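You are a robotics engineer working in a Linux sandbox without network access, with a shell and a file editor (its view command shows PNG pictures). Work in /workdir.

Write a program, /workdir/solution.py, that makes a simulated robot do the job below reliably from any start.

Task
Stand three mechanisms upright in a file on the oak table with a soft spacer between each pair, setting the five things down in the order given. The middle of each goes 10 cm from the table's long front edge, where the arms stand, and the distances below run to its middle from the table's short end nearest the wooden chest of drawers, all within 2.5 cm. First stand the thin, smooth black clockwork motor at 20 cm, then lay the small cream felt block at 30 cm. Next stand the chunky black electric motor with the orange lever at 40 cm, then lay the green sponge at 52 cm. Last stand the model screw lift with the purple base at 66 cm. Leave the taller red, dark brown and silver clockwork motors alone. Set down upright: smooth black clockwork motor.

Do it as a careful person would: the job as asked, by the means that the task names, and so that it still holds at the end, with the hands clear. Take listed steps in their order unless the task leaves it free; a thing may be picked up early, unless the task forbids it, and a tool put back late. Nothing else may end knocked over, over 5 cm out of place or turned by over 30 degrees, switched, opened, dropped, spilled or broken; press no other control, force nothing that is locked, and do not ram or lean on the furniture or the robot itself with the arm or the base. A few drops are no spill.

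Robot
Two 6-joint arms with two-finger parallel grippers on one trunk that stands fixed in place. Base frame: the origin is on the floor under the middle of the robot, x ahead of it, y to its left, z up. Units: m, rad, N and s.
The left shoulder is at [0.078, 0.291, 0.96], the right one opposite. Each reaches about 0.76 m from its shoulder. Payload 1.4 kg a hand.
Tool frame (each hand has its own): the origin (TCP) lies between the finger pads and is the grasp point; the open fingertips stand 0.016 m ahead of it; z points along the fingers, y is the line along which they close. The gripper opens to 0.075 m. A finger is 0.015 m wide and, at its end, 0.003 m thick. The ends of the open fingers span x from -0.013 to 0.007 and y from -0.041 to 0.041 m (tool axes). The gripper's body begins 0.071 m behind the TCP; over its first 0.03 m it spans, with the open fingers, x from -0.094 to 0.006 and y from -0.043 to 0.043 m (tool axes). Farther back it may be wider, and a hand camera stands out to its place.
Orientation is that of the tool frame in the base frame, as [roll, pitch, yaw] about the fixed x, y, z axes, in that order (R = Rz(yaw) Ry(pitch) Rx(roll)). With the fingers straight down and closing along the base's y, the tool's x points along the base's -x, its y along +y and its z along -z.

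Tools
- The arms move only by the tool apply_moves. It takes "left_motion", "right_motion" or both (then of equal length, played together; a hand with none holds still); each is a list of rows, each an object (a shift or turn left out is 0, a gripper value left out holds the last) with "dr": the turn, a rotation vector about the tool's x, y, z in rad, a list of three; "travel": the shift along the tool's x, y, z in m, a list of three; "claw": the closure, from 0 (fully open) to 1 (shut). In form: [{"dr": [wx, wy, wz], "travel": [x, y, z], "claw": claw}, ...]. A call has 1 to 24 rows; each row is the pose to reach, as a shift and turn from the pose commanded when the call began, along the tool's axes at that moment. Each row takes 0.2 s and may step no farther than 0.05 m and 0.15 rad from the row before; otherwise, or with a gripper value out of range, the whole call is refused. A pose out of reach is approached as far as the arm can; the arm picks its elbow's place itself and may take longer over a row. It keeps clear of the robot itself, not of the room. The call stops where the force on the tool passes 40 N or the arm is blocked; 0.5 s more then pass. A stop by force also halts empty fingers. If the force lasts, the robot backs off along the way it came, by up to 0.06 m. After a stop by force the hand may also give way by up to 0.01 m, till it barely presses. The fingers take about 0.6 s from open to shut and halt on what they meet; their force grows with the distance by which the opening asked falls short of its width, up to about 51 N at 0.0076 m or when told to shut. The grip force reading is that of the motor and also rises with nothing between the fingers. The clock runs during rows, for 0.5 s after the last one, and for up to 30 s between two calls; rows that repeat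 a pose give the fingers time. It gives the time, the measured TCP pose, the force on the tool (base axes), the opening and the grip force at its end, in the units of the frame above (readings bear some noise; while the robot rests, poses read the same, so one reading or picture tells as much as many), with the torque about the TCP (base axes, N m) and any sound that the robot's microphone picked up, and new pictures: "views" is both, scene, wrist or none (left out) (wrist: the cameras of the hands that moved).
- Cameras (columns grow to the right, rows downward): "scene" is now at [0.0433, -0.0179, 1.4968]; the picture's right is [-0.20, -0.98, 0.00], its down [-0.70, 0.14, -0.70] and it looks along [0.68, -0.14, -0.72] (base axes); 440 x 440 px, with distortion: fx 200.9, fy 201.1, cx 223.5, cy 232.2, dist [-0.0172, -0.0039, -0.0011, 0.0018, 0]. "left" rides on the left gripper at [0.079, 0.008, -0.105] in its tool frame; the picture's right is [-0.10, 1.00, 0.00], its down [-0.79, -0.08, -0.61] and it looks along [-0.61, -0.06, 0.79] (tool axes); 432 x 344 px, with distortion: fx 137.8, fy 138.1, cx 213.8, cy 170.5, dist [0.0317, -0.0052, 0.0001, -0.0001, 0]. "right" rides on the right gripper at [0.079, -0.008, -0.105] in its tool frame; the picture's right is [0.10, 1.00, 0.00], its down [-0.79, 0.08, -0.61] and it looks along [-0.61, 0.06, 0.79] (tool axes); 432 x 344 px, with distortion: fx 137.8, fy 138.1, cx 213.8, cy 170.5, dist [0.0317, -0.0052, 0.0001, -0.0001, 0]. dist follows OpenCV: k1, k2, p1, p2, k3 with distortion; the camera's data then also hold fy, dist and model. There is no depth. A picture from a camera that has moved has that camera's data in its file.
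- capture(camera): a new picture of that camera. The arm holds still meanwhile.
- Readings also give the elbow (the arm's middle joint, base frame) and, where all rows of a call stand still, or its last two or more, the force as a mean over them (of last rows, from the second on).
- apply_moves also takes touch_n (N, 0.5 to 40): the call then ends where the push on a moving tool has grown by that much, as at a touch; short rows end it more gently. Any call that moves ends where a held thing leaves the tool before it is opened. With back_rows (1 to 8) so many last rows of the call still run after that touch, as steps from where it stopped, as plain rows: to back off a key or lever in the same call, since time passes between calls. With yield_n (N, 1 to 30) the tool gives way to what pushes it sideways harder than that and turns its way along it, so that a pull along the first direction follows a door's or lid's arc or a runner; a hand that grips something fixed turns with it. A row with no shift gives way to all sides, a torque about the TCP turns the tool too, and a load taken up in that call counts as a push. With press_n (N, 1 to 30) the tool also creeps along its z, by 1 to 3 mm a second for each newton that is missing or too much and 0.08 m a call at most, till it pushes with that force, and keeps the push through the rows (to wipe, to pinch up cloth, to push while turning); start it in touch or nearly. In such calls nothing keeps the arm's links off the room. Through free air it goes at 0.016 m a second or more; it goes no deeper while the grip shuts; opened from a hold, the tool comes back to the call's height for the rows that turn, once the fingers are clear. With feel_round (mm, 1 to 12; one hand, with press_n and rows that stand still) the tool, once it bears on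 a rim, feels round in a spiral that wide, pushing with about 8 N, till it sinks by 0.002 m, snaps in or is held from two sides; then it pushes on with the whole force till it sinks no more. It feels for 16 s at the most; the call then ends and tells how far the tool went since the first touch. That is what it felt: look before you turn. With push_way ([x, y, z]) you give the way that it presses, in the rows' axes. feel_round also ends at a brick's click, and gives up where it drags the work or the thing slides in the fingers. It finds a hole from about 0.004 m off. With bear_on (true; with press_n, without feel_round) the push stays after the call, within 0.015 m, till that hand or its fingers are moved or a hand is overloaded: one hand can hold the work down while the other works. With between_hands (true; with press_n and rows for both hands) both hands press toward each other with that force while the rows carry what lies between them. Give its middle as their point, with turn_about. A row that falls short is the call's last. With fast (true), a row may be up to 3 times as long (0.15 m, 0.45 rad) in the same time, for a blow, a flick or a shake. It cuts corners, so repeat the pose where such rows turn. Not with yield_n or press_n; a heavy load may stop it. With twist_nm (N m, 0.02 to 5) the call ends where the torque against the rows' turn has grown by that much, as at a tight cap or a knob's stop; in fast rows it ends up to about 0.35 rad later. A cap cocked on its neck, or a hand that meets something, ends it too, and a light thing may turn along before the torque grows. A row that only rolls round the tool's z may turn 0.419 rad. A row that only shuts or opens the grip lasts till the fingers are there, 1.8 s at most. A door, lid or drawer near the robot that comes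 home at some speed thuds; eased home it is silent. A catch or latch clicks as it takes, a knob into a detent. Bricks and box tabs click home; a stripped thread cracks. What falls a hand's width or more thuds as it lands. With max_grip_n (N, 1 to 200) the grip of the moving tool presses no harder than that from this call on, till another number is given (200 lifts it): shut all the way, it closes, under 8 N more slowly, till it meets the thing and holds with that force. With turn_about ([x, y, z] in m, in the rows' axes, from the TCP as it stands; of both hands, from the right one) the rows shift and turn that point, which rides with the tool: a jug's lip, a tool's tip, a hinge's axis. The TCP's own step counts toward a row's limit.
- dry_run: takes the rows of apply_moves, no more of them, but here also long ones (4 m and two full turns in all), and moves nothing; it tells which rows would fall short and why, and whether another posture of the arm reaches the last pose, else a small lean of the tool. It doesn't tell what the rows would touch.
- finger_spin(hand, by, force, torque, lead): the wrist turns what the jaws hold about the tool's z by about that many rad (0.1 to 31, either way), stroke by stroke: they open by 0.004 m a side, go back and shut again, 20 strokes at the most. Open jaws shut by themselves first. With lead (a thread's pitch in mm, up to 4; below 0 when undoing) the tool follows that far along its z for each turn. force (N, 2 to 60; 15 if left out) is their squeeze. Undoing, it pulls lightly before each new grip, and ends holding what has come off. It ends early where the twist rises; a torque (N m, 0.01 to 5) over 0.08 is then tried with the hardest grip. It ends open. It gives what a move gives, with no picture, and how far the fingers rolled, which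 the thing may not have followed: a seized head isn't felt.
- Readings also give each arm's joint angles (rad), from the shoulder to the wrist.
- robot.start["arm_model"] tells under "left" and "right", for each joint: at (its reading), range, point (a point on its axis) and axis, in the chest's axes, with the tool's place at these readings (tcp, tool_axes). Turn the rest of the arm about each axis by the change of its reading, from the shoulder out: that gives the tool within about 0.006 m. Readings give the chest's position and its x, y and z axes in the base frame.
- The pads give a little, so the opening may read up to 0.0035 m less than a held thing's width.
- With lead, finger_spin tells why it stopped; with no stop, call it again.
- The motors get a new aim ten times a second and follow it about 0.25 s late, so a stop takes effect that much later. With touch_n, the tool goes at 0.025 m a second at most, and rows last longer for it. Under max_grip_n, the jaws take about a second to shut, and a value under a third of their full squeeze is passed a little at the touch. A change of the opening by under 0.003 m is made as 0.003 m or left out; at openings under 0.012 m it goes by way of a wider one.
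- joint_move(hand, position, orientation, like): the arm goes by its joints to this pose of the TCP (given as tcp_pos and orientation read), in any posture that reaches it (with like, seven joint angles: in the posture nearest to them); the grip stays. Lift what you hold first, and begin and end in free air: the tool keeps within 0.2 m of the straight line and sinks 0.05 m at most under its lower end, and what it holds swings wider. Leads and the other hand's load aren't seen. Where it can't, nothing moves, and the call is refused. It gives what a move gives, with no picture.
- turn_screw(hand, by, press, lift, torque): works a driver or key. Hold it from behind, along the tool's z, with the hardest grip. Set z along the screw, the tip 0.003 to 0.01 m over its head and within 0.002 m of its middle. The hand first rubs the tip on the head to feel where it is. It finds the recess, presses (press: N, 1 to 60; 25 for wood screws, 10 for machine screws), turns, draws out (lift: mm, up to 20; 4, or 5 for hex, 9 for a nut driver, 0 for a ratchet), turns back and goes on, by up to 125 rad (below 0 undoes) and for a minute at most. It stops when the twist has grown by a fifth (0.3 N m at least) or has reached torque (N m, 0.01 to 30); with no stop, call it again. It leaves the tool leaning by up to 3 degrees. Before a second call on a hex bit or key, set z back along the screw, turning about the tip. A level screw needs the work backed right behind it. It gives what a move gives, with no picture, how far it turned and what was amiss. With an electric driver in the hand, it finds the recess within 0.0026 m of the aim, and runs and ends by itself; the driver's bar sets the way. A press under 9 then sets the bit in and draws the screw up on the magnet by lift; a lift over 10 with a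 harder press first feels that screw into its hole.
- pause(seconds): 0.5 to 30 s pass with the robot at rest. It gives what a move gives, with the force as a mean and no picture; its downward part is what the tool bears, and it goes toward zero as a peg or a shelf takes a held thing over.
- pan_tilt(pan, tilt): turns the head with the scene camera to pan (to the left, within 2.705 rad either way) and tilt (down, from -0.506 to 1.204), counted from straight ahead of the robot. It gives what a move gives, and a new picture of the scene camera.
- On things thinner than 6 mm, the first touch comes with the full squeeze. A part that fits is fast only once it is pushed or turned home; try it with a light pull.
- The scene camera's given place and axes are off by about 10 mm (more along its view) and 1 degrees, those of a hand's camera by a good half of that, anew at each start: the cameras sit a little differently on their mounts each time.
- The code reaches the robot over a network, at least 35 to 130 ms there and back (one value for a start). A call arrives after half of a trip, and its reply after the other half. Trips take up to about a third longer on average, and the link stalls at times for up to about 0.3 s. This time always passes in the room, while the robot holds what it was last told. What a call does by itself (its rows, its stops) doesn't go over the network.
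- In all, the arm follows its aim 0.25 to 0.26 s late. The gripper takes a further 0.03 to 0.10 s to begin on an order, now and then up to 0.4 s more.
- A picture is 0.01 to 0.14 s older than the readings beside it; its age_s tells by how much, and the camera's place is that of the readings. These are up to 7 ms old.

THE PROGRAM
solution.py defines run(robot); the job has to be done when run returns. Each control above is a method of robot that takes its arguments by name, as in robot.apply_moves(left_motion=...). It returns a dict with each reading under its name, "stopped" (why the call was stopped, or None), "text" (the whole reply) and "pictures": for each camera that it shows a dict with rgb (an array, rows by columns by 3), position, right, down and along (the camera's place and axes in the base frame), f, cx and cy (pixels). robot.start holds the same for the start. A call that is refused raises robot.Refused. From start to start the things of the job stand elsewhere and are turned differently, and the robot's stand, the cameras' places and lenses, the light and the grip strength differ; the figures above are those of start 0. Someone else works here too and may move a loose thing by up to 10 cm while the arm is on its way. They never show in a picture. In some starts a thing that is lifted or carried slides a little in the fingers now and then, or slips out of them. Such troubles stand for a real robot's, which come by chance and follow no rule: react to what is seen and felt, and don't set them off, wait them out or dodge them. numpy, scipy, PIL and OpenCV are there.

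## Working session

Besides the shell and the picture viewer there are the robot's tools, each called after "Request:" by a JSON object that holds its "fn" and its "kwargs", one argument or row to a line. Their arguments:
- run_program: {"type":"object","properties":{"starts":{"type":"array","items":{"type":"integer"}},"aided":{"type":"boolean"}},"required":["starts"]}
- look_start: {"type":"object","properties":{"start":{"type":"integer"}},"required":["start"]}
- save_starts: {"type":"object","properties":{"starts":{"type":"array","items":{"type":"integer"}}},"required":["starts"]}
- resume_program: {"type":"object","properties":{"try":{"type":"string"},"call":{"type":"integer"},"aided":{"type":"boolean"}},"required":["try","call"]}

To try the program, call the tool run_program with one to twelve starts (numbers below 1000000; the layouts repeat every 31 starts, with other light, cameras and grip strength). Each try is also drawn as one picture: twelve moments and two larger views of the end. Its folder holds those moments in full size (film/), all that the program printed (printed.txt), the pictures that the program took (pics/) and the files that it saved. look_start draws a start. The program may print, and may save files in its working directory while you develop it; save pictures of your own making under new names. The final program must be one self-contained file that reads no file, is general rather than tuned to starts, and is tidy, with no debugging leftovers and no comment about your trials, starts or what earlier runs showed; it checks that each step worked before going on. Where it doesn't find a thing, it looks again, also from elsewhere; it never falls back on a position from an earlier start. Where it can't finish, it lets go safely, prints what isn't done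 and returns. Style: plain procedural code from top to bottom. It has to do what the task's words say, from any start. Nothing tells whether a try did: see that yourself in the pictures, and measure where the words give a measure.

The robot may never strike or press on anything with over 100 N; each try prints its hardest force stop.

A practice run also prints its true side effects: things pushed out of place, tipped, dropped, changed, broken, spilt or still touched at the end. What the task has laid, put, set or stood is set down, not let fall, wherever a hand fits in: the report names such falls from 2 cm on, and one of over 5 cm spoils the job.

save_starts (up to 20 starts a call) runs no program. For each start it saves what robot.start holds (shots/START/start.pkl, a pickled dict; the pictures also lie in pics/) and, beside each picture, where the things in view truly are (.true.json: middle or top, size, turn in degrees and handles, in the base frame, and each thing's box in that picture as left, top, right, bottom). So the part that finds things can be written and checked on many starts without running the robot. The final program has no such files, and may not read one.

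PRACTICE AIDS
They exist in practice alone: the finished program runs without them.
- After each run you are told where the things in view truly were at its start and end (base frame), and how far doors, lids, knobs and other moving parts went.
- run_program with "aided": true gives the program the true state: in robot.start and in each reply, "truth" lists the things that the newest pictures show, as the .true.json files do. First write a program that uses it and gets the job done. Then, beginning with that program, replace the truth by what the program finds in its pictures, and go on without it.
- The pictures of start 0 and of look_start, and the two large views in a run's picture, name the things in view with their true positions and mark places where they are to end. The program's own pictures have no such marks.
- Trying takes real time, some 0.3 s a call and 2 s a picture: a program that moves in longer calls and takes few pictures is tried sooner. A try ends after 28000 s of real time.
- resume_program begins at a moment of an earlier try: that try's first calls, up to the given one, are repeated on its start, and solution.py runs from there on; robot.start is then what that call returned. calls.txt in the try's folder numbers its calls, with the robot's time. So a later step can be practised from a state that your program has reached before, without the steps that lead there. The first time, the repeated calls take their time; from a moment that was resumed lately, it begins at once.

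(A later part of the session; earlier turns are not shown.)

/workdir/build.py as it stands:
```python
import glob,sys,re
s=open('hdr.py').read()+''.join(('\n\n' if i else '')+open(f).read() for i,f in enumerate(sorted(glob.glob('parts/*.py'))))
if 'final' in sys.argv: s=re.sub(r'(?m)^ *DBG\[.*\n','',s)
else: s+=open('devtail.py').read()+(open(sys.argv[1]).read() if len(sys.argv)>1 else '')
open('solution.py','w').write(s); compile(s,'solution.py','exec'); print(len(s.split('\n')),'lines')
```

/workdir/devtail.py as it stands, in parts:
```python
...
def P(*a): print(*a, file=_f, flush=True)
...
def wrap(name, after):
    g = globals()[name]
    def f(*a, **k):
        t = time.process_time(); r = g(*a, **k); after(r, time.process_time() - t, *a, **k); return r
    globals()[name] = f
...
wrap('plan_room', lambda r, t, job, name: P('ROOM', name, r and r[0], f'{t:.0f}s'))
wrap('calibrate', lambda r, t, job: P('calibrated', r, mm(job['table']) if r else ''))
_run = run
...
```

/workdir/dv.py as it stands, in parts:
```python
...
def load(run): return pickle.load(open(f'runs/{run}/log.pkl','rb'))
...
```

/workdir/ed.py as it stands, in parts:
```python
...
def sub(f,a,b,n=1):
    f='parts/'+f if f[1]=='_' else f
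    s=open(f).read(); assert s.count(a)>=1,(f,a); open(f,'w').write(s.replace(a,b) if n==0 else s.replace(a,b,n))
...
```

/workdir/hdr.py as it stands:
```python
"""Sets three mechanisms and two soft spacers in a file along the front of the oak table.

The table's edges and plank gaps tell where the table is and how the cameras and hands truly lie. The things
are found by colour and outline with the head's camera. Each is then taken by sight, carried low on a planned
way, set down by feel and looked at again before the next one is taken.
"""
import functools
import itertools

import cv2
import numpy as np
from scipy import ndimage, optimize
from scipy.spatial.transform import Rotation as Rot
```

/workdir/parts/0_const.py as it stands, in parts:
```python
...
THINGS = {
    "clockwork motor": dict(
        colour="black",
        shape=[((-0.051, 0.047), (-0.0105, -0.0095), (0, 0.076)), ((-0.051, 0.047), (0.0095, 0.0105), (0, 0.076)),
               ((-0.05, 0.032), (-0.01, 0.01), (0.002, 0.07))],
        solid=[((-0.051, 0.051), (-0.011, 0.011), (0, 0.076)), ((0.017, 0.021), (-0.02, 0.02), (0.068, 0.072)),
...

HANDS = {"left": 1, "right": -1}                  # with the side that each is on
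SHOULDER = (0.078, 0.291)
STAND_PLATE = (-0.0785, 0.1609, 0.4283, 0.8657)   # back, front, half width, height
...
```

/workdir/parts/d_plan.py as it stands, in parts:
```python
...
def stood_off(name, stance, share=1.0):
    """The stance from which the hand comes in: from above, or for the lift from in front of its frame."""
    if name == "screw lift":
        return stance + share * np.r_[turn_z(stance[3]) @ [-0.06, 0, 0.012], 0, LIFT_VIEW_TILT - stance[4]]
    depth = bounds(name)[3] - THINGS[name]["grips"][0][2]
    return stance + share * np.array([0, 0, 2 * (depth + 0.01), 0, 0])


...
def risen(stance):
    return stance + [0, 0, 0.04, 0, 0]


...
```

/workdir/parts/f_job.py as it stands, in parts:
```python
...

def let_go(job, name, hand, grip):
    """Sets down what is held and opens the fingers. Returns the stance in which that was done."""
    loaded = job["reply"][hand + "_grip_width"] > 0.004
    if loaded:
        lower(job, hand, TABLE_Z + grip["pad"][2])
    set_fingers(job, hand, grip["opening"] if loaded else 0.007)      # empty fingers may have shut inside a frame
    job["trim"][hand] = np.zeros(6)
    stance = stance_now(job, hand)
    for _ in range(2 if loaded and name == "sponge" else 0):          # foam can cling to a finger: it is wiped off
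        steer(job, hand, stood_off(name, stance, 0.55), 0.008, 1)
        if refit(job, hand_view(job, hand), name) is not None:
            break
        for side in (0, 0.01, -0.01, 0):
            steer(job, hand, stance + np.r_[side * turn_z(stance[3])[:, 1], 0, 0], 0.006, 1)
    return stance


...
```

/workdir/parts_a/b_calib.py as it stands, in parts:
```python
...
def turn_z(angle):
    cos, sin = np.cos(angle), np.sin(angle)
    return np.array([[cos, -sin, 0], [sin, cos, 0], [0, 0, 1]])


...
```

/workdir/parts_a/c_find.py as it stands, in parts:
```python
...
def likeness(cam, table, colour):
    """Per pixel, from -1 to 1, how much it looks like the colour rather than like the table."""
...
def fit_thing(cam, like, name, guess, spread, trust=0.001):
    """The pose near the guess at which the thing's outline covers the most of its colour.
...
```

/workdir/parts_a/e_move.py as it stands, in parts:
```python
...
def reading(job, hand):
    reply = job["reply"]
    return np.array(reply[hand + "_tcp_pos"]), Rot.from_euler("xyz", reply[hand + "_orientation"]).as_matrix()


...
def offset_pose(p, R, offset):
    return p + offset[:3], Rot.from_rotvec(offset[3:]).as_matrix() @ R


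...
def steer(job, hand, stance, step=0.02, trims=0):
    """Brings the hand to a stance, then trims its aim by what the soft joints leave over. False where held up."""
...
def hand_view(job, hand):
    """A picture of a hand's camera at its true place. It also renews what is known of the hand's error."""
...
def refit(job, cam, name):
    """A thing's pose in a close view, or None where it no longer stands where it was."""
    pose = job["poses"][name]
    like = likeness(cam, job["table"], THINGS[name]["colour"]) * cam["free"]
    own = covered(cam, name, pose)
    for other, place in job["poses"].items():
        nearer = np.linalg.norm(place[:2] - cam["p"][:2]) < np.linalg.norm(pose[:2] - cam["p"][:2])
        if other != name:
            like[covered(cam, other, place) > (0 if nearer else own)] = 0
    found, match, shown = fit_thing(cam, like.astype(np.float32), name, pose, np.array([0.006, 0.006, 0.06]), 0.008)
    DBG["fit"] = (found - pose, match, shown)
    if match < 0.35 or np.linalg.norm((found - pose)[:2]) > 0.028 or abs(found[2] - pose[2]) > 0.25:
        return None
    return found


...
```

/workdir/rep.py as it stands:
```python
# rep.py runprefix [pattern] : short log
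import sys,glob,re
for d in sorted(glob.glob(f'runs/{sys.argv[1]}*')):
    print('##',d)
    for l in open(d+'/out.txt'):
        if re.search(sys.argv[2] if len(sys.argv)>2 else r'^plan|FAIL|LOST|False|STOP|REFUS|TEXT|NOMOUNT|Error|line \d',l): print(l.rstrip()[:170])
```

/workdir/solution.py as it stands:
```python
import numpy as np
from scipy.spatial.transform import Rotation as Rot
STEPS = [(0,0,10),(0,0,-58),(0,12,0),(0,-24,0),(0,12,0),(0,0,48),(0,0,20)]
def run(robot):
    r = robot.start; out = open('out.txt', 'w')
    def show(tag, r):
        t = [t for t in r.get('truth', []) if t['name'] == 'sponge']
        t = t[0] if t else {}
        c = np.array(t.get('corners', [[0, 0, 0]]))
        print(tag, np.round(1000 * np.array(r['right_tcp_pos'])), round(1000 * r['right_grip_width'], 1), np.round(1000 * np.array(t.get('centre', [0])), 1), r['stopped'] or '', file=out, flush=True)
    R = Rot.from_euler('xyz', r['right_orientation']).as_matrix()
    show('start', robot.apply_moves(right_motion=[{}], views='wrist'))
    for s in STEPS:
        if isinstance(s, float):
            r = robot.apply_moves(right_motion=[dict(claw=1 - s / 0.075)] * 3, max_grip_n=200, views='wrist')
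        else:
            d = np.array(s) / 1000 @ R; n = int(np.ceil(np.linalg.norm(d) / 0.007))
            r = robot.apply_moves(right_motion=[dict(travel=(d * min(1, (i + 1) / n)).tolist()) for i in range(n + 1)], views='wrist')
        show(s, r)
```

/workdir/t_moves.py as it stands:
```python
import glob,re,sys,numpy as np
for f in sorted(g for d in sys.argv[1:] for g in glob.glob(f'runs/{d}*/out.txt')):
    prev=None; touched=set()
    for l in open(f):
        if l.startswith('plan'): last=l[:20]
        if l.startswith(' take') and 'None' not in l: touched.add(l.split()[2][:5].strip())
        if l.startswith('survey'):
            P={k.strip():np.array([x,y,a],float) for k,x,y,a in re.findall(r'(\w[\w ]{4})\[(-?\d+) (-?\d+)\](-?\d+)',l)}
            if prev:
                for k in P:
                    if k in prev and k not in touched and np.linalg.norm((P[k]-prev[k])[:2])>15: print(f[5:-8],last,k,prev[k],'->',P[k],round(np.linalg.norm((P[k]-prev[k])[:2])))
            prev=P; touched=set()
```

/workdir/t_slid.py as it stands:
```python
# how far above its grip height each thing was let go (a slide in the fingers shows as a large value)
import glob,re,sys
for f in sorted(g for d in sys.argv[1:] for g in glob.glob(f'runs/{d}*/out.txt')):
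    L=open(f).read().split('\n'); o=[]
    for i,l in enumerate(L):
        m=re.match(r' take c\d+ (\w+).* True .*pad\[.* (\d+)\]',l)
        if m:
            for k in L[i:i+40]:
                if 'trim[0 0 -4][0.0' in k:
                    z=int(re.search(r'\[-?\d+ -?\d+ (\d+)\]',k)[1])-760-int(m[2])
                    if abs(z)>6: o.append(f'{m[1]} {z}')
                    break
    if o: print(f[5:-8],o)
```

```bash
cd /workdir && python - <<'E'
from ed import *
sub('f_job.py','''def let_go(job, name, hand, grip):''','''def lies_free(job, name, hand):
    """Whether a thing that was let go looks clearly more like lying on the table than like hanging from the hand."""
    cam = hand_view(job, hand)
    like = (likeness(cam, job["table"], THINGS[name]["colour"]) * cam["free"]).astype(np.float32)
    lying, hanging = (fit_thing(dict(cam, p=cam["p"] - [0, 0, height]), like, name, job["poses"][name],
                                CLOSE_SPREAD, 0.008)[1] for height in (0, 0.02))
    return lying > max(hanging + 0.2, 0.35)


def let_go(job, name, hand, grip):''')
sub('f_job.py','''    for _ in range(2 if loaded and name == "sponge" else 0): ''','''    for _ in range(3 if loaded and name == "sponge" else 0): ''')
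sub('f_job.py','''        if refit(job, hand_view(job, hand), name) is not None:
            break''','''        if lies_free(job, name, hand):
            break''')
sub('e_move.py','''name, pose, np.array([0.006, 0.006, 0.06]), 0.008)''','''name, pose, CLOSE_SPREAD, 0.008)''')
sub('0_const.py','''
HANDS = {''','''CLOSE_SPREAD = np.array([0.006, 0.006, 0.06])     # how far a thing's pose may be off when a hand looks at it

HANDS = {''')
s=open('devtail.py').read()
if 'lies_free' not in s:
    open('devtail.py','w').write(s.replace("wrap('calibrate'","wrap('lies_free', lambda r, t, *a: P('  lies_free', r))\nwrap('calibrate'"))
E
sed -n 68,76p parts/0_const.py | cut -c1-120; awk 'length>120' parts/*.py
python - <<'E'
import pickle,numpy as np,re
L=pickle.load(open('/workdir/runs/029_start4002/log.pkl','rb'))
e=[x for x in L if x.get('name')=='sponge'][2]
p,R=e['read']; c=e['cam']
from scipy.spatial.transform import Rotation as Rot
err=e['error']; T=Rot.from_rotvec(err[3:]).as_matrix()
cp=p+T.T@(c['p']-err[:3]-p); cR=c['R']@T
st=dict(table=e['table'].tolist(),poses={k:v.tolist() for k,v in e['poses'].items()},error=err.tolist(),mount=[((cp-p)@R).tolist(),(cR@R).tolist()])
open('/workdir/x_resume.py','w').write('''
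S=%r
def _run(robot):
    start=robot.start; h='right'
    job=dict(robot=robot,reply=start,table=np.array(S['table']),poses={k:np.array(v) for k,v in S['poses'].items()},missed={},
             stance={h:np.array([.434,.120,.790,0,np.radians(40)])},error={h:np.array(S['error'])},trim={h:np.array([.002,.003,.01,.017,-.01,0])},
             mount={h:tuple(np.array(m) for m in S['mount'])},known={h:True})
    job['aim']={h:offset_pose(*reading(job,h),job['trim'][h])}
    stance=job['stance'][h].copy(); name='sponge'
    for _ in range(3):
        steer(job,h,stood_off(name,stance,.55),.008,1)
        if lies_free(job,name,h): break
        for side in (0,.01,-.01,0): steer(job,h,stance+np.r_[side*turn_z(stance[3])[:,1],0,0],.006,1)
    steer(job,h,stood_off(name,stance),.008,1); steer(job,h,risen(stood_off(name,stance)),.02); hand_view(job,h)
'''%st)
E
python build.py x_resume.py
```

```text
SEARCH_ORDER = ((["screw lift"], 2), (["scale"], 1), (["sponge"], 2), (["clockwork motor", "electric motor"], 3),
                (["felt block"], 6))
CLOSE_SPREAD = np.array([0.006, 0.006, 0.06])     # how far a thing's pose may be off when a hand looks at it

HANDS = {"left": 1, "right": -1}                  # with the side that each is on
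SHOULDER = (0.078, 0.291)
STAND_PLATE = (-0.0785, 0.1609, 0.4283, 0.8657)   # back, front, half width, height
HEAD_VIEWS = ((0.0, 1.0), (0.35, 1.1), (-0.35, 0.9))      # pan and tilt

1225 lines
```

Request:
{"fn": "resume_program", "kwargs": {
  "try": "029_start4002",
  "call": 138
}}

```text
start 4002: the program ran to its end; ended at 242 s after 17 calls; force stops 0; side effects: none; picture: runs/032_start4002/film.png
truly, at the start (base frame, m): smooth black clockwork motor middle [0.518, -0.184, 0.798], turned 0.0 degrees; table front top [0.46, 0.6, 0.76], turned -90.0 degrees; hard felt polishing block middle [0.452, 0.009, 0.771], turned -89.0 degrees; electric motor middle [0.516, 0.184, 0.792], turned 0.0 degrees; sponge middle [0.563, -0.092, 0.776]; model screw lift middle [0.56, 0.357, 0.831], turned -90.0 degrees; electric motor shaft middle [0.488, 0.171, 0.792], turned to 0.0 degrees (shut 0.0, open 360.0); lift screw crank middle [0.597, 0.343, 0.878], turned to -0.0 degrees (shut 0.0, open 2160.0); lift platform middle [0.573, 0.357, 0.781], slid to -0.0 (shut 0.0, open 0.049); smooth black clockwork motor drive shaft middle [0.537, -0.185, 0.83], turned to 0.0 degrees (shut 0.0, open 360.0)
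truly, at the end (base frame, m): table front top [0.46, 0.6, 0.76], turned -90.0 degrees; hard felt polishing block middle [0.431, -0.099, 0.771], turned -88.0 degrees; electric motor middle [0.429, 0.006, 0.792], turned 0.0 degrees; sponge middle [0.435, 0.115, 0.776]; model screw lift middle [0.56, 0.357, 0.831], turned -90.0 degrees; knurled brush cap middle [0.401, -0.005, 0.814], turned 0.0 degrees; electric motor shaft middle [0.401, -0.007, 0.792], turned to 0.0 degrees (shut 0.0, open 360.0); lift screw crank middle [0.597, 0.343, 0.878], turned to -0.0 degrees (shut 0.0, open 2160.0); lift platform middle [0.573, 0.357, 0.781], slid to -0.0 (shut 0.0, open 0.049)
truly, parts that move: electric motor shaft turns from 0 (shut) to 360 (open) degrees: 0 at the start, 0 to 0 on the way, 0 at the end; lift screw crank turns from 0 (shut) to 2160 (open) degrees: -0 at the start, -0 to -0 on the way, -0 at the end; lift platform slides from 0 (shut) to 49 (open) mm: -0 at the start, -0 to -0 on the way, -0 at the end; smooth black clockwork motor drive shaft turns from 0 (shut) to 360 (open) degrees: 0 at the start, 0 to 0 on the way, 0 at the end
```

```bash
cd /workdir && cut -c1-110 runs/032_start4002/out.txt; python build.py
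```

```text
   s2 [434 120 825] miss[0 -0 1] trim[1 1 7][0.6 -0.4 0.2] rot[0.1 -0.1 -0.0] F[4 5 0] w74.8 
  view0 c3 right err[-2 3 2][-2.9 -0.9 -2.6] n59 
  lies_free False
   s5 [434 120 790] miss[-0 2 3] trim[-1 -2 -8][-0.6 0.7 0.3] rot[0.4 -0.3 0.4] F[-4 -4  1] w74.8 
   s7 [434 130 790] miss[1 -1 -0] trim[-1 -1 -7][-0.6 0.5 -0.1] rot[0.2 0.1 0.2] F[-2 -4  0] w74.8 
   s9 [434 110 790] miss[0 -1 -4] trim[1 -3 2][-0.3 0.3 -0.2] rot[-0.6 0.3 -0.1] F[ 3  5 -2] w74.8 
   s11 [434 120 790] miss[2 -1 4] trim[-1 -1 -3][-0.4 0.5 -0.2] rot[0.3 -0.1 0.0] F[-3 -4  2] w74.8 
   s13 [434 120 825] miss[0 -1 0] trim[0 3 8][0.3 -0.2 -0.2] rot[-0.3 0.5 0.2] F[ 1  0 -1] w74.8 
  view1 c14 right err[-2 3 2][-2.8 -1.3 -2.4] n61 
  lies_free True
   s15 [434 120 854] miss[0 1 2] trim[0 3 8][0.3 -0.2 -0.2] rot[-0.1 0.2 -0.2] F[-1 -4 -1] w74.8 
   s16 [434 120 894] miss[-0 0 -2] trim[0 3 8][0.3 -0.2 -0.2] rot[-0.3 0.5 -0.2] F[ 1  0 -2] w74.8 
  view2 c17 right err[-2 4 1][-1.2 -1.8 -0.2] n125 
1211 lines
```

Request:
{"fn": "run_program", "kwargs": {
  "starts": [4004,4005,4006,4007,4008,4009,4010,4011,4012,4013,4014,4015]
}}

```text
start 4004: the program ran to its end; ended at 307 s after 188 calls; force stops 0; side effects: none; picture: runs/033_start4004/film.png
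truly, at the start (base frame, m): smooth black clockwork motor middle [0.51, -0.083, 0.798], turned 0.0 degrees; table front top [0.41, 0.65, 0.76], turned -90.0 degrees; hard felt polishing block middle [0.53, 0.05, 0.771], turned 0.0 degrees; electric motor middle [0.51, 0.122, 0.792], turned 0.0 degrees; sponge middle [0.56, -0.023, 0.776]; model screw lift middle [0.627, 0.275, 0.831], turned -90.0 degrees; lift screw crank middle [0.664, 0.261, 0.878], turned to -0.0 degrees (shut 0.0, open 2160.0); lift platform middle [0.64, 0.275, 0.781], slid to -0.0 (shut 0.0, open 0.049); smooth black clockwork motor drive shaft middle [0.529, -0.083, 0.83], turned to 0.0 degrees (shut 0.0, open 360.0)
truly, at the end (base frame, m): smooth black clockwork motor middle [0.377, -0.152, 0.798], turned 0.0 degrees; table front top [0.41, 0.65, 0.76], turned -90.0 degrees; hard felt polishing block middle [0.384, -0.051, 0.771], turned -87.0 degrees; electric motor middle [0.375, 0.053, 0.792], turned -1.0 degrees; sponge middle [0.385, 0.167, 0.776]; model screw lift middle [0.379, 0.308, 0.831], turned -91.0 degrees; lift screw crank middle [0.416, 0.294, 0.878], turned to -0.0 degrees (shut 0.0, open 2160.0); lift platform middle [0.392, 0.308, 0.781], slid to -0.0 (shut 0.0, open 0.049)
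truly, parts that move: lift screw crank turns from 0 (shut) to 2160 (open) degrees: -0 at the start, -0 to 0.1 on the way, -0 at the end; lift platform slides from 0 (shut) to 49 (open) mm: -0 at the start, -0 to -0 on the way, -0 at the end; smooth black clockwork motor drive shaft turns from 0 (shut) to 360 (open) degrees: 0 at the start, 0 to 0 on the way, -0 at the end; kitchen scale tare button slides from 0 (shut) to 2 (open) mm: -0 at the start, -0 to -0 on the way, -0 at the end; electric motor shaft turns from 0 (shut) to 360 (open) degrees: 0 at the start, 0 to 0 on the way, -0 at the end; electric motor reversing lever turns from 0 (shut) to 28 (open) degrees: 0 at the start, 0 to 0 on the way, 0 at the end
All five things are in their places.

start 4005: the program ran to its end; ended at 356 s after 219 calls; force stops 0; side effects: none; picture: runs/033_start4005/film.png
truly, at the start (base frame, m): smooth black clockwork motor middle [0.491, -0.179, 0.798], turned 0.0 degrees; table front top [0.41, 0.6, 0.76], turned -90.0 degrees; hard felt polishing block middle [0.53, 0.0, 0.771], turned 0.0 degrees; electric motor middle [0.483, 0.067, 0.792], turned 0.0 degrees; sponge middle [0.547, -0.078, 0.776]; model screw lift middle [0.454, 0.277, 0.831], turned -90.0 degrees; lift screw crank middle [0.491, 0.263, 0.878], turned to -0.0 degrees (shut 0.0, open 2160.0); electric motor shaft middle [0.455, 0.054, 0.792], turned to 0.0 degrees (shut 0.0, open 360.0); lift platform middle [0.467, 0.277, 0.781], slid to -0.0 (shut 0.0, open 0.049); smooth black clockwork motor drive shaft middle [0.51, -0.179, 0.83], turned to 0.0 degrees (shut 0.0, open 360.0)
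truly, at the end (base frame, m): smooth black clockwork motor middle [0.389, -0.198, 0.798], turned 0.0 degrees; table front top [0.41, 0.6, 0.76], turned -90.0 degrees; hard felt polishing block middle [0.393, -0.099, 0.771], turned -86.0 degrees; electric motor middle [0.374, 0.003, 0.792], turned 0.0 degrees; sponge middle [0.391, 0.11, 0.776]; model screw lift middle [0.382, 0.259, 0.831], turned -90.0 degrees
truly, parts that move: lift screw crank turns from 0 (shut) to 2160 (open) degrees: -0 at the start, -0 to -0 on the way, -0 at the end; electric motor shaft turns from 0 (shut) to 360 (open) degrees: 0 at the start, 0 to 0 on the way, -0 at the end; lift platform slides from 0 (shut) to 49 (open) mm: -0 at the start, -0 to -0 on the way, -0 at the end; smooth black clockwork motor drive shaft turns from 0 (shut) to 360 (open) degrees: 0 at the start, 0 to 0 on the way, 0 at the end; kitchen scale tare button slides from 0 (shut) to 2 (open) mm: -0 at the start, -0 to -0 on the way, -0 at the end; electric motor reversing lever turns from 0 (shut) to 28 (open) degrees: 0 at the start, 0 to 0 on the way, 0 at the end; smooth black motor brake lever turns from 0 (shut) to -22 (open) degrees: 0 at the start, 0 to 0 on the way, 0 at the end; nickel motor brake lever turns from 0 (shut) to 20 (open) degrees: -0 at the start, -0 to -0 on the way, -0 at the end
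All five things are in their places.

start 4006: the program ran to its end; ended at 291 s after 182 calls; force stops 0; side effects: none; picture: runs/033_start4006/film.png
truly, at the start (base frame, m): smooth black clockwork motor middle [0.546, -0.209, 0.798], turned 1.0 degrees; table front top [0.46, 0.6, 0.76], turned -90.0 degrees; hard felt polishing block middle [0.474, -0.021, 0.771], turned 81.0 degrees; electric motor middle [0.545, 0.149, 0.792], turned 0.0 degrees; sponge middle [0.566, -0.144, 0.776]; model screw lift middle [0.675, 0.362, 0.831], turned -90.0 degrees; electric motor shaft middle [0.517, 0.136, 0.792], turned to 0.0 degrees (shut 0.0, open 360.0)
truly, at the end (base frame, m): smooth black clockwork motor middle [0.438, -0.199, 0.798], turned -1.0 degrees; table front top [0.46, 0.6, 0.76], turned -90.0 degrees; hard felt polishing block middle [0.434, -0.098, 0.771], turned 90.0 degrees; electric motor middle [0.429, 0.009, 0.792], turned 0.0 degrees; sponge middle [0.432, 0.124, 0.776]; model screw lift middle [0.428, 0.258, 0.831], turned -89.0 degrees
truly, parts that move: electric motor shaft turns from 0 (shut) to 360 (open) degrees: 0 at the start, 0 to 0 on the way, -0 at the end; lift screw crank turns from 0 (shut) to 2160 (open) degrees: -0 at the start, -0 to 0.4 on the way, 0.4 at the end; lift platform slides from 0 (shut) to 49 (open) mm: -0 at the start, -0 to -0 on the way, 0 at the end; smooth black clockwork motor drive shaft turns from 0 (shut) to 360 (open) degrees: 0 at the start, 0 to 0 on the way, 0 at the end; kitchen scale tare button slides from 0 (shut) to 2 (open) mm: -0 at the start, -0 to -0 on the way, -0 at the end; electric motor reversing lever turns from 0 (shut) to 28 (open) degrees: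 0 at the start, 0 to 0 on the way, 0 at the end; outer terminal nut turns from 0 (shut) to 360 (open) degrees: -0 at the start, -0 to -0 on the way, 0 at the end; smooth black motor brake lever turns from 0 (shut) to -22 (open) degrees: 0 at the start, 0 to 0 on the way, 0 at the end
All five things are in their places.

start 4007: the program ran to its end; ended at 284 s after 178 calls; force stops 0; side effects: none; picture: runs/033_start4007/film.png
truly, at the start (base frame, m): smooth black clockwork motor middle [0.418, -0.141, 0.798], turned 0.0 degrees; table front top [0.41, 0.6, 0.76], turned -90.0 degrees; hard felt polishing block middle [0.411, 0.028, 0.771], turned 178.0 degrees; electric motor middle [0.42, 0.137, 0.792], turned 0.0 degrees; sponge middle [0.518, -0.079, 0.776]; model screw lift middle [0.655, 0.317, 0.831], turned -90.0 degrees; knurled brush cap middle [0.392, 0.125, 0.814], turned 0.0 degrees; electric motor shaft middle [0.392, 0.124, 0.792], turned to 0.0 degrees (shut 0.0, open 360.0); smooth black clockwork motor drive shaft middle [0.437, -0.142, 0.83], turned to 0.0 degrees (shut 0.0, open 360.0); lift screw crank middle [0.692, 0.303, 0.878], turned to -0.0 degrees (shut 0.0, open 2160.0)
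truly, at the end (base frame, m): smooth black clockwork motor middle [0.38, -0.203, 0.798], turned 0.0 degrees; table front top [0.41, 0.6, 0.76], turned -90.0 degrees; hard felt polishing block middle [0.38, -0.101, 0.771], turned -180.0 degrees; electric motor middle [0.375, -0.004, 0.792], turned 0.0 degrees; sponge middle [0.381, 0.123, 0.776]; model screw lift middle [0.38, 0.26, 0.831], turned -90.0 degrees
truly, parts that move: electric motor shaft turns from 0 (shut) to 360 (open) degrees: 0 at the start, 0 to 0 on the way, 0 at the end; smooth black clockwork motor drive shaft turns from 0 (shut) to 360 (open) degrees: 0 at the start, 0 to 0 on the way, 0 at the end; lift screw crank turns from 0 (shut) to 2160 (open) degrees: -0 at the start, -0 to -0 on the way, -0 at the end; lift platform slides from 0 (shut) to 49 (open) mm: -0 at the start, -0 to -0 on the way, -0 at the end; kitchen scale tare button slides from 0 (shut) to 2 (open) mm: -0 at the start, -0 to -0 on the way, -0 at the end; electric motor reversing lever turns from 0 (shut) to 28 (open) degrees: 0 at the start, 0 to 0 on the way, 0 at the end; smooth black motor brake lever turns from 0 (shut) to -22 (open) degrees: 0 at the start, 0 to 0 on the way, 0 at the end; speed knob turns from 0 (shut) to 270 (open) degrees: 0 at the start, 0 to 0 on the way, 0 at the end
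All five things are in their places.

start 4008: the program ran to its end; ended at 309 s after 199 calls; force stops 0; side effects: none; picture: runs/033_start4008/film.png
truly, at the start (base frame, m): smooth black clockwork motor middle [0.484, -0.123, 0.798], turned 0.0 degrees; table front top [0.51, 0.6, 0.76], turned -90.0 degrees; hard felt polishing block middle [0.521, 0.032, 0.771], turned 31.0 degrees; electric motor middle [0.603, 0.19, 0.792], turned 0.0 degrees; sponge middle [0.625, -0.105, 0.776]; model screw lift middle [0.576, 0.33, 0.831], turned -90.0 degrees; electric motor shaft middle [0.575, 0.177, 0.792], turned to 0.0 degrees (shut 0.0, open 360.0); lift screw crank middle [0.613, 0.316, 0.878], turned to -0.0 degrees (shut 0.0, open 2160.0); lift platform middle [0.589, 0.33, 0.781], slid to -0.0 (shut 0.0, open 0.049); smooth black clockwork motor drive shaft middle [0.503, -0.124, 0.83], turned to 0.0 degrees (shut 0.0, open 360.0)
truly, at the end (base frame, m): smooth black clockwork motor middle [0.478, -0.203, 0.798], turned 0.0 degrees; table front top [0.51, 0.6, 0.76], turned -90.0 degrees; hard felt polishing block middle [0.486, -0.102, 0.771], turned 1.0 degrees; electric motor middle [0.477, -0.003, 0.792], turned -1.0 degrees; sponge middle [0.485, 0.12, 0.776]; model screw lift middle [0.481, 0.256, 0.831], turned -89.0 degrees
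truly, parts that move: electric motor shaft turns from 0 (shut) to 360 (open) degrees: 0 at the start, 0 to 0 on the way, -0 at the end; lift screw crank turns from 0 (shut) to 2160 (open) degrees: -0 at the start, -0 to -0 on the way, -0 at the end; lift platform slides from 0 (shut) to 49 (open) mm: -0 at the start, -0 to -0 on the way, -0 at the end; smooth black clockwork motor drive shaft turns from 0 (shut) to 360 (open) degrees: 0 at the start, 0 to 0 on the way, 0 at the end; kitchen scale tare button slides from 0 (shut) to 2 (open) mm: -0 at the start, -0 to -0 on the way, -0 at the end; electric motor reversing lever turns from 0 (shut) to 28 (open) degrees: 0 at the start, 0 to 0 on the way, 0 at the end; smooth black motor brake lever turns from 0 (shut) to -22 (open) degrees: 0 at the start, 0 to 0 on the way, 0 at the end; outer terminal nut turns from 0 (shut) to 360 (open) degrees: -0 at the start, -0 to -0 on the way, -0 at the end
All five things are in their places.

start 4009: the program ran to its end; ended at 294 s after 186 calls; force stops 0; side effects: none; picture: runs/033_start4009/film.png
truly, at the start (base frame, m): smooth black clockwork motor middle [0.511, -0.248, 0.798], turned 0.0 degrees; table front top [0.46, 0.55, 0.76], turned -90.0 degrees; hard felt polishing block middle [0.461, -0.054, 0.771], turned -148.0 degrees; electric motor middle [0.547, 0.072, 0.792], turned 0.0 degrees; sponge middle [0.638, -0.15, 0.776]; model screw lift middle [0.609, 0.36, 0.831], turned -90.0 degrees; smooth black clockwork motor drive shaft middle [0.53, -0.249, 0.83], turned to 0.0 degrees (shut 0.0, open 360.0); lift screw crank middle [0.646, 0.346, 0.878], turned to -0.0 degrees (shut 0.0, open 2160.0); lift platform middle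 [0.622, 0.36, 0.781], slid to -0.0 (shut 0.0, open 0.049)
truly, at the end (base frame, m): smooth black clockwork motor middle [0.425, -0.252, 0.798], turned -1.0 degrees; table front top [0.46, 0.55, 0.76], turned -90.0 degrees; hard felt polishing block middle [0.431, -0.149, 0.771], turned -180.0 degrees; electric motor middle [0.428, -0.043, 0.792], turned 0.0 degrees; sponge middle [0.432, 0.071, 0.776]; model screw lift middle [0.429, 0.209, 0.831], turned -92.0 degrees
truly, parts that move: smooth black clockwork motor drive shaft turns from 0 (shut) to 360 (open) degrees: 0 at the start, 0 to 0 on the way, 0 at the end; lift screw crank turns from 0 (shut) to 2160 (open) degrees: -0 at the start, -0 to 0.1 on the way, 0 at the end; lift platform slides from 0 (shut) to 49 (open) mm: -0 at the start, -0 to -0 on the way, 0 at the end; kitchen scale tare button slides from 0 (shut) to 2 (open) mm: -0 at the start, -0 to -0 on the way, -0 at the end; electric motor shaft turns from 0 (shut) to 360 (open) degrees: 0 at the start, 0 to 0 on the way, 0 at the end; electric motor reversing lever turns from 0 (shut) to 28 (open) degrees: 0 at the start, 0 to 0 on the way, 0 at the end; speed knob turns from 0 (shut) to 270 (open) degrees: 0 at the start, 0 to 0 on the way, 0 at the end; nickel motor reversing lever turns from 0 (shut) to 24 (open) degrees: -0 at the start, -0 to -0 on the way, -0 at the end
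All five things are in their places.

start 4010: the program ran to its end; ended at 320 s after 201 calls; force stops 0; side effects: none; picture: runs/033_start4010/film.png
truly, at the start (base frame, m): smooth black clockwork motor middle [0.52, -0.164, 0.798], turned 0.0 degrees; table front top [0.46, 0.6, 0.76], turned -90.0 degrees; hard felt polishing block middle [0.546, -0.05, 0.771], turned -79.0 degrees; electric motor middle [0.527, 0.1, 0.792], turned 0.0 degrees; sponge middle [0.649, -0.108, 0.776]; model screw lift middle [0.691, 0.26, 0.831], turned -90.0 degrees; smooth black clockwork motor drive shaft middle [0.539, -0.165, 0.83], turned to 0.0 degrees (shut 0.0, open 360.0)
truly, at the end (base frame, m): smooth black clockwork motor middle [0.427, -0.201, 0.798], turned 0.0 degrees; table front top [0.46, 0.6, 0.76], turned -90.0 degrees; hard felt polishing block middle [0.433, -0.1, 0.771], turned -90.0 degrees; electric motor middle [0.429, -0.001, 0.792], turned 1.0 degrees; sponge middle [0.435, 0.117, 0.776]; model screw lift middle [0.439, 0.26, 0.831], turned -91.0 degrees
truly, parts that move: smooth black clockwork motor drive shaft turns from 0 (shut) to 360 (open) degrees: 0 at the start, 0 to 0 on the way, 0 at the end; lift screw crank turns from 0 (shut) to 2160 (open) degrees: -0 at the start, -0 to 0.2 on the way, -0 at the end; lift platform slides from 0 (shut) to 49 (open) mm: -0 at the start, -0 to -0 on the way, -0 at the end; kitchen scale tare button slides from 0 (shut) to 2 (open) mm: -0 at the start, -0 to -0 on the way, -0 at the end; electric motor shaft turns from 0 (shut) to 360 (open) degrees: 0 at the start, 0 to 0 on the way, -0 at the end; electric motor reversing lever turns from 0 (shut) to 28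 (open) degrees: 0 at the start, 0 to 0 on the way, 0 at the end; speed knob turns from 0 (shut) to 270 (open) degrees: 0 at the start, 0 to 0 on the way, 0 at the end; power switch slides from 0 (shut) to 12 (open) mm: 0 at the start, 0 to 0 on the way, 0 at the end
All five things are in their places.

start 4011: the program ran to its end; ended at 300 s after 192 calls; force stops 0; side effects: none; picture: runs/033_start4011/film.png
truly, at the start (base frame, m): smooth black clockwork motor middle [0.499, -0.124, 0.798], turned 0.0 degrees; table front top [0.46, 0.6, 0.76], turned -90.0 degrees; hard felt polishing block middle [0.577, 0.024, 0.771], turned -16.0 degrees; electric motor middle [0.55, 0.102, 0.792], turned 0.0 degrees; sponge middle [0.614, -0.102, 0.776]; model screw lift middle [0.547, 0.249, 0.831], turned -90.0 degrees; electric motor shaft middle [0.522, 0.089, 0.792], turned to 0.0 degrees (shut 0.0, open 360.0); lift screw crank middle [0.584, 0.235, 0.878], turned to -0.0 degrees (shut 0.0, open 2160.0); lift platform middle [0.56, 0.249, 0.781], slid to -0.0 (shut 0.0, open 0.049); smooth black clockwork motor drive shaft middle [0.518, -0.125, 0.83], turned to 0.0 degrees (shut 0.0, open 360.0)
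truly, at the end (base frame, m): smooth black clockwork motor middle [0.429, -0.202, 0.798], turned 0.0 degrees; table front top [0.46, 0.6, 0.76], turned -90.0 degrees; hard felt polishing block middle [0.432, -0.101, 0.771], turned -88.0 degrees; electric motor middle [0.426, 0.003, 0.792], turned 0.0 degrees; sponge middle [0.438, 0.117, 0.776]; model screw lift middle [0.433, 0.26, 0.831], turned -90.0 degrees
truly, parts that move: electric motor shaft turns from 0 (shut) to 360 (open) degrees: 0 at the start, 0 to 0 on the way, -0 at the end; lift screw crank turns from 0 (shut) to 2160 (open) degrees: -0 at the start, -0 to 0.1 on the way, 0 at the end; lift platform slides from 0 (shut) to 49 (open) mm: -0 at the start, -0 to -0 on the way, 0 at the end; smooth black clockwork motor drive shaft turns from 0 (shut) to 360 (open) degrees: 0 at the start, 0 to 0 on the way, 0 at the end; kitchen scale tare button slides from 0 (shut) to 2 (open) mm: -0 at the start, -0 to -0 on the way, -0 at the end; electric motor reversing lever turns from 0 (shut) to 28 (open) degrees: 0 at the start, 0 to 0 on the way, 0 at the end
All five things are in their places.

start 4012: the program ran to its end; ended at 304 s after 193 calls; force stops 0; side effects: none; picture: runs/033_start4012/film.png
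truly, at the start (base frame, m): smooth black clockwork motor middle [0.487, -0.207, 0.798], turned 0.0 degrees; table front top [0.41, 0.6, 0.76], turned -90.0 degrees; hard felt polishing block middle [0.416, 0.012, 0.771], turned 25.0 degrees; electric motor middle [0.481, 0.115, 0.792], turned 0.0 degrees; sponge middle [0.659, -0.154, 0.776]; model screw lift middle [0.633, 0.295, 0.831], turned -90.0 degrees; electric motor shaft middle [0.453, 0.102, 0.792], turned to 0.0 degrees (shut 0.0, open 360.0); smooth black clockwork motor drive shaft middle [0.506, -0.208, 0.83], turned to 0.0 degrees (shut 0.0, open 360.0); lift screw crank middle [0.67, 0.281, 0.878], turned to -0.0 degrees (shut 0.0, open 2160.0); lift platform middle [0.646, 0.295, 0.781], slid to -0.0 (shut 0.0, open 0.049)
truly, at the end (base frame, m): smooth black clockwork motor middle [0.376, -0.201, 0.798], turned 0.0 degrees; table front top [0.41, 0.6, 0.76], turned -90.0 degrees; hard felt polishing block middle [0.383, -0.098, 0.771], turned 0.0 degrees; electric motor middle [0.381, 0.008, 0.792], turned 0.0 degrees; sponge middle [0.389, 0.111, 0.776]; model screw lift middle [0.38, 0.257, 0.831], turned -87.0 degrees; lift screw crank middle [0.418, 0.245, 0.878], turned to -0.0 degrees (shut 0.0, open 2160.0)
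truly, parts that move: electric motor shaft turns from 0 (shut) to 360 (open) degrees: 0 at the start, 0 to 0 on the way, -0 at the end; smooth black clockwork motor drive shaft turns from 0 (shut) to 360 (open) degrees: 0 at the start, 0 to 0 on the way, 0 at the end; lift screw crank turns from 0 (shut) to 2160 (open) degrees: -0 at the start, -0 to 0.1 on the way, -0 at the end; lift platform slides from 0 (shut) to 49 (open) mm: -0 at the start, -0 to -0 on the way, -0 at the end; kitchen scale tare button slides from 0 (shut) to 2 (open) mm: -0 at the start, -0 to -0 on the way, -0 at the end; electric motor reversing lever turns from 0 (shut) to 28 (open) degrees: 0 at the start, 0 to 0 on the way, 0 at the end; speed knob turns from 0 (shut) to 270 (open) degrees: 0 at the start, 0 to 0 on the way, 0 at the end
All five things are in their places.

start 4013: the program ran to its end; ended at 309 s after 195 calls; force stops 0; side effects: none; picture: runs/033_start4013/film.png
truly, at the start (base frame, m): smooth black clockwork motor middle [0.505, -0.098, 0.798], turned 0.0 degrees; table front top [0.46, 0.65, 0.76], turned -90.0 degrees; hard felt polishing block middle [0.573, 0.093, 0.771], turned -175.0 degrees; electric motor middle [0.539, 0.185, 0.792], turned 0.0 degrees; sponge middle [0.675, 0.008, 0.776]; model screw lift middle [0.717, 0.323, 0.831], turned -90.0 degrees; electric motor shaft middle [0.511, 0.172, 0.792], turned to 0.0 degrees (shut 0.0, open 360.0); smooth black clockwork motor drive shaft middle [0.524, -0.099, 0.83], turned to 0.0 degrees (shut 0.0, open 360.0); lift screw crank middle [0.754, 0.309, 0.878], turned to -0.0 degrees (shut 0.0, open 2160.0)
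truly, at the end (base frame, m): smooth black clockwork motor middle [0.43, -0.149, 0.798], turned 0.0 degrees; table front top [0.46, 0.65, 0.76], turned -90.0 degrees; hard felt polishing block middle [0.43, -0.054, 0.771], turned -180.0 degrees; electric motor middle [0.426, 0.048, 0.792], turned -1.0 degrees; sponge middle [0.439, 0.166, 0.776]; model screw lift middle [0.435, 0.305, 0.831], turned -89.0 degrees
truly, parts that move: electric motor shaft turns from 0 (shut) to 360 (open) degrees: 0 at the start, 0 to 0 on the way, 0 at the end; smooth black clockwork motor drive shaft turns from 0 (shut) to 360 (open) degrees: 0 at the start, 0 to 0 on the way, 0 at the end; lift screw crank turns from 0 (shut) to 2160 (open) degrees: -0 at the start, -0 to 0.1 on the way, 0.1 at the end; lift platform slides from 0 (shut) to 49 (open) mm: -0 at the start, -0 to -0 on the way, 0 at the end; kitchen scale tare button slides from 0 (shut) to 2 (open) mm: -0 at the start, -0 to -0 on the way, -0 at the end; electric motor reversing lever turns from 0 (shut) to 28 (open) degrees: 0 at the start, 0 to 0 on the way, 0 at the end; nickel motor reversing lever turns from 0 (shut) to 24 (open) degrees: -0 at the start, -0 to -0 on the way, -0 at the end; nickel motor brake lever turns from 0 (shut) to 20 (open) degrees: -0 at the start, -0 to -0 on the way, -0 at the end
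All five things are in their places.

start 4014: the program ran to its end; ended at 398 s after 261 calls; force stops 0; side effects: none; picture: runs/033_start4014/film.png
truly, at the start (base frame, m): smooth black clockwork motor middle [0.502, -0.163, 0.798], turned 0.0 degrees; table front top [0.46, 0.6, 0.76], turned -90.0 degrees; hard felt polishing block middle [0.562, -0.084, 0.771], turned -174.0 degrees; electric motor middle [0.474, 0.126, 0.792], turned 0.0 degrees; sponge middle [0.685, -0.112, 0.776]; model screw lift middle [0.619, 0.26, 0.831], turned -90.0 degrees; lift screw crank middle [0.656, 0.246, 0.878], turned to -0.0 degrees (shut 0.0, open 2160.0); smooth black clockwork motor drive shaft middle [0.521, -0.164, 0.83], turned to 0.0 degrees (shut 0.0, open 360.0); lift platform middle [0.632, 0.26, 0.781], slid to -0.0 (shut 0.0, open 0.049)
truly, at the end (base frame, m): smooth black clockwork motor middle [0.425, -0.202, 0.798], turned 0.0 degrees; table front top [0.46, 0.6, 0.76], turned -90.0 degrees; hard felt polishing block middle [0.431, -0.104, 0.771], turned 179.0 degrees; electric motor middle [0.43, 0.005, 0.792], turned 0.0 degrees; sponge middle [0.432, 0.118, 0.776]; model screw lift middle [0.428, 0.258, 0.831], turned -92.0 degrees
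truly, parts that move: lift screw crank turns from 0 (shut) to 2160 (open) degrees: -0 at the start, -0 to 0.1 on the way, -0 at the end; smooth black clockwork motor drive shaft turns from 0 (shut) to 360 (open) degrees: 0 at the start, 0 to 0 on the way, -0 at the end; lift platform slides from 0 (shut) to 49 (open) mm: -0 at the start, -0 to -0 on the way, -0 at the end; electric motor shaft turns from 0 (shut) to 360 (open) degrees: 0 at the start, 0 to 0 on the way, 0 at the end; kitchen scale tare button slides from 0 (shut) to 2 (open) mm: -0 at the start, -0 to -0 on the way, -0 at the end; electric motor reversing lever turns from 0 (shut) to 28 (open) degrees: 0 at the start, 0 to 0 on the way, 0 at the end; outer terminal nut turns from 0 (shut) to 360 (open) degrees: -0 at the start, -0 to -0 on the way, 0 at the end; speed knob turns from 0 (shut) to 270 (open) degrees: 0 at the start, 0 to 0 on the way, 0 at the end
All five things are in their places.

start 4015: the program ran to its end; ended at 304 s after 198 calls; force stops 0; side effects: none; picture: runs/033_start4015/film.png
truly, at the start (base frame, m): smooth black clockwork motor middle [0.508, -0.19, 0.798], turned 0.0 degrees; table front top [0.46, 0.6, 0.76], turned -90.0 degrees; hard felt polishing block middle [0.544, -0.085, 0.771], turned 89.0 degrees; electric motor middle [0.544, 0.13, 0.792], turned 0.0 degrees; sponge middle [0.634, -0.07, 0.776]; model screw lift middle [0.681, 0.295, 0.831], turned -90.0 degrees; smooth black clockwork motor drive shaft middle [0.527, -0.191, 0.83], turned to 0.0 degrees (shut 0.0, open 360.0); lift screw crank middle [0.718, 0.281, 0.878], turned to -0.0 degrees (shut 0.0, open 2160.0); lift platform middle [0.694, 0.295, 0.781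], slid to -0.0 (shut 0.0, open 0.049)
truly, at the end (base frame, m): smooth black clockwork motor middle [0.426, -0.201, 0.798], turned 0.0 degrees; table front top [0.46, 0.6, 0.76], turned -90.0 degrees; hard felt polishing block middle [0.434, -0.102, 0.771], turned 90.0 degrees; electric motor middle [0.43, 0.013, 0.792], turned 0.0 degrees; sponge middle [0.44, 0.114, 0.776]; model screw lift middle [0.437, 0.257, 0.831], turned -87.0 degrees
truly, parts that move: smooth black clockwork motor drive shaft turns from 0 (shut) to 360 (open) degrees: 0 at the start, 0 to 0 on the way, 0 at the end; lift screw crank turns from 0 (shut) to 2160 (open) degrees: -0 at the start, -0 to 0.1 on the way, 0.1 at the end; lift platform slides from 0 (shut) to 49 (open) mm: -0 at the start, -0 to -0 on the way, 0 at the end; kitchen scale tare button slides from 0 (shut) to 2 (open) mm: -0 at the start, -0 to -0 on the way, -0 at the end; electric motor shaft turns from 0 (shut) to 360 (open) degrees: 0 at the start, 0 to 0 on the way, -0 at the end; electric motor reversing lever turns from 0 (shut) to 28 (open) degrees: 0 at the start, 0 to 0 on the way, 0 at the end; smooth black motor brake lever turns from 0 (shut) to -22 (open) degrees: 0 at the start, 0 to 0 on the way, 0 at the end; smooth black motor reversing lever turns from 0 (shut) to -20 (open) degrees: 0 at the start, 0 to 0 on the way, 0 at the end
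All five things are in their places.
```

```bash
cd /workdir && cp solution.py sol_033.py; python rep.py 033 'FAIL|STOP|REFUS|TEXT|LOST|ROOM|False|line \d' | cut -c1-120; python t_moves.py 033; python t_slid.py 033; for s in 4005 4014; do grep -E "^(survey|plan)" runs/033_start$s/out.txt | cut -c1-165; done; grep -h -A1 -E "^plan screw" -A4 runs/033_*/out.txt | grep refit | cut -c19-60 | tr '\n' ';'
```

```text
## runs/033_start4004
## runs/033_start4005
  STOPPED 103 stopped in row 12 (right hand): the held thing left the tool; the commanded pose is now the measured one
   s103 [359 -0 828] miss[48 32 23] trim[9 9 32][2.8 -3.5 0.0] rot[1.9 -2.0 -0.6] F[-1  0  0] w0.0 FAIL
 carry c103 False w 0.0
## runs/033_start4006
## runs/033_start4007
## runs/033_start4008
## runs/033_start4009
## runs/033_start4010
  refit felt block d[30 -12][1.0] match -0.00 shown 0.84 LOST
 take c52 felt block False held None pad[0 0 21]
## runs/033_start4011
## runs/033_start4012
## runs/033_start4013
## runs/033_start4014
## runs/033_start4015
  refit screw lift d[23 -17][-1.5] match -0.59 shown 1.00 LOST
 take c156 screw lift False held None pad[38 30 70]
033_start4010 plan felt block 0s c felt [216. 349. -79.] -> [143. 386. -78.] 82
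033_start4015 plan screw lift 0s c screw [353. 697.  -1.] -> [430. 663.  -7.] 84
033_start4010 ['electric 11', 'screw 25']
033_start4011 ['felt -7']
033_start4014 ['clockwork 31']
survey c14 t20 screw[174 679]-1/0.64 scale[390 115]-0/0.85 spong[266 323]-0/0.89 clock[214 221]-1/0.59 elect[204 467]2/0.71 felt [251 401]-1/0.83 
plan clockwork motor 0s cost 2 right pad[-27 0 42] turn/tilt[0.0 25.0] open51 h12 stops [('[100 200]', 0)]
survey c47 t74 screw[175 679]-0/0.65 scale[391 115]0/0.88 spong[266 323]-1/0.90 clock[111 202]-1/0.56 elect[203 467]2/0.69 felt [251 400]-0/0.85 
plan felt block 1s cost 16 right pad[0 0 21] turn/tilt[90.0 45.0] open75 h42 stops [('[221 400]', -61), ('[100 300]', -90)]
survey c80 t134 screw[174 679]-1/0.64 scale[391 115]-0/0.88 spong[266 323]-0/0.89 clock[111 203]-1/0.56 elect[204 468]2/0.69 felt [112 302]-87/0.77 
plan electric motor 0s cost 3 right pad[-19 0 58] turn/tilt[0.0 30.0] open65 h12 stops [('[99 400]', 0)]
survey c111 t182 screw[174 679]-1/0.64 scale[391 115]-0/0.88 spong[266 323]-0/0.89 clock[110 202]-1/0.56 elect[159 436]1/0.57 felt [112 302]-86/0.78 
plan electric motor 0s cost 3 left pad[-19 0 58] turn/tilt[0.0 25.0] open65 h12 stops [('[99 400]', 0)]
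survey c144 t233 screw[174 679]-0/0.64 scale[391 115]-0/0.88 spong[266 323]-1/0.90 clock[111 203]-1/0.56 elect[97 405]-8/0.59 felt [112 302]-87/0.78 
plan sponge 2s cost 10 right pad[0 0 26] turn/tilt[0.0 35.0] open75 h28 stops [('[210 520]', 0), ('[99 520]', 0)]
survey c184 t299 screw[175 679]-0/0.64 scale[392 115]-0/0.88 spong[109 512]0/0.93 clock[111 202]-1/0.56 elect[97 406]-7/0.59 felt [112 302]-85/0.79 
plan screw lift 0s cost 6 left pad[38 30 70] turn/tilt[0.0 68.0] open33 h12 stops [('[99 660]', 0)]
survey c219 t354 screw[102 661]-0/0.74 scale[392 115]-0/0.88 spong[108 512]0/0.93 clock[110 202]-1/0.56 elect[97 406]-7/0.60 felt [112 302]-87/0.77 
survey c14 t19 screw[291 663]1/0.56 scale[392 115]0/0.85 spong[355 289]-1/0.88 clock[174 237]-2/0.47 elect[144 528]2/0.74 felt [233 317]5/0.82 
plan clockwork motor 0s cost 2 right pad[-27 0 42] turn/tilt[0.0 25.0] open51 h12 stops [('[100 200]', 0)]
survey c51 t75 screw[292 662]-2/0.55 scale[391 115]0/0.85 spong[361 289]-1/0.90 clock[113 210]-1/0.49 elect[144 527]1/0.75 felt [233 317]6/0.83 
plan clockwork motor 0s cost 1 right pad[-27 0 42] turn/tilt[0.0 25.0] open51 h12 stops [('[100 200]', 0)]
survey c84 t124 screw[291 662]1/0.54 scale[391 115]0/0.85 spong[361 289]-1/0.90 clock[96 199]-1/0.52 elect[144 527]2/0.75 felt [233 317]6/0.83 
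plan felt block 0s cost 3 right pad[0 0 21] turn/tilt[0.0 25.0] open68 h12 stops [('[100 300]', 0)]
survey c118 t176 screw[292 662]-2/0.54 scale[391 115]0/0.85 spong[360 289]-1/0.89 clock[96 199]-1/0.53 elect[144 527]2/0.75 felt [102 297]1/0.71 
plan electric motor 0s cost 3 left pad[-19 0 58] turn/tilt[0.0 25.0] open65 h12 stops [('[100 400]', 0)]
survey c150 t226 screw[291 662]1/0.54 scale[391 115]0/0.85 spong[360 289]-1/0.89 clock[96 199]-1/0.53 elect[100 407]-3/0.72 felt [101 297]0/0.73 
plan sponge 3s cost 15 right pad[-25 0 26] turn/tilt[0.0 40.0] open75 h42 stops [('[210 520]', 0), ('[100 520]', 0)]
survey c191 t292 screw[291 662]1/0.54 scale[391 115]0/0.85 spong[114 510]-0/0.94 clock[98 198]-1/0.53 elect[100 407]-5/0.74 felt [102 297]1/0.71 
plan sponge 0s cost 4 left pad[0 0 26] turn/tilt[0.0 25.0] open75 h12 stops [('[100 520]', 0)]
survey c228 t343 screw[292 662]-1/0.54 scale[391 115]0/0.85 spong[99 519]1/0.94 clock[96 199]-1/0.54 elect[100 407]-5/0.73 felt [102 297]0/0.72 
plan screw lift 0s cost 6 left pad[38 30 70] turn/tilt[0.0 68.0] open33 h12 stops [('[99 660]', 0)]
survey c261 t397 screw[98 661]-2/0.67 scale[390 115]-0/0.85 spong[99 520]1/0.94 clock[96 199]-1/0.56 elect[100 407]-4/0.74 felt [101 297]1/0.69 
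 d[0 -4][0.3] match 0.83 shown 1.00 ; d[2 -8][1.3] match 0.79 shown 1.00 ; d[-3 -0][1.3] match 0.77 shown 1.00 ; d[1 -6][-0.3] match 0.75 shown 1.00 ; d[1 -6][-0.5] match 0.73 shown 1.00 ; d[1 1][0.2] match 0.78 shown 1.00 ; d[2 -3][1.0] match 0.74 shown 1.00 ; d[3 -3][-0.2] match 0.75 shown 1.00 ; d[1 4][-0.4] match 0.78 shown 1.00 ; d[1 -6][0.3] match 0.79 shown 1.00 ; d[1 4][1.1] match 0.81 shown 1.00 ; d[23 -17][-1.5] match -0.59 shown 1.00 LO; d[2 3][0.4] match 0.81 shown 1.00 ;
```

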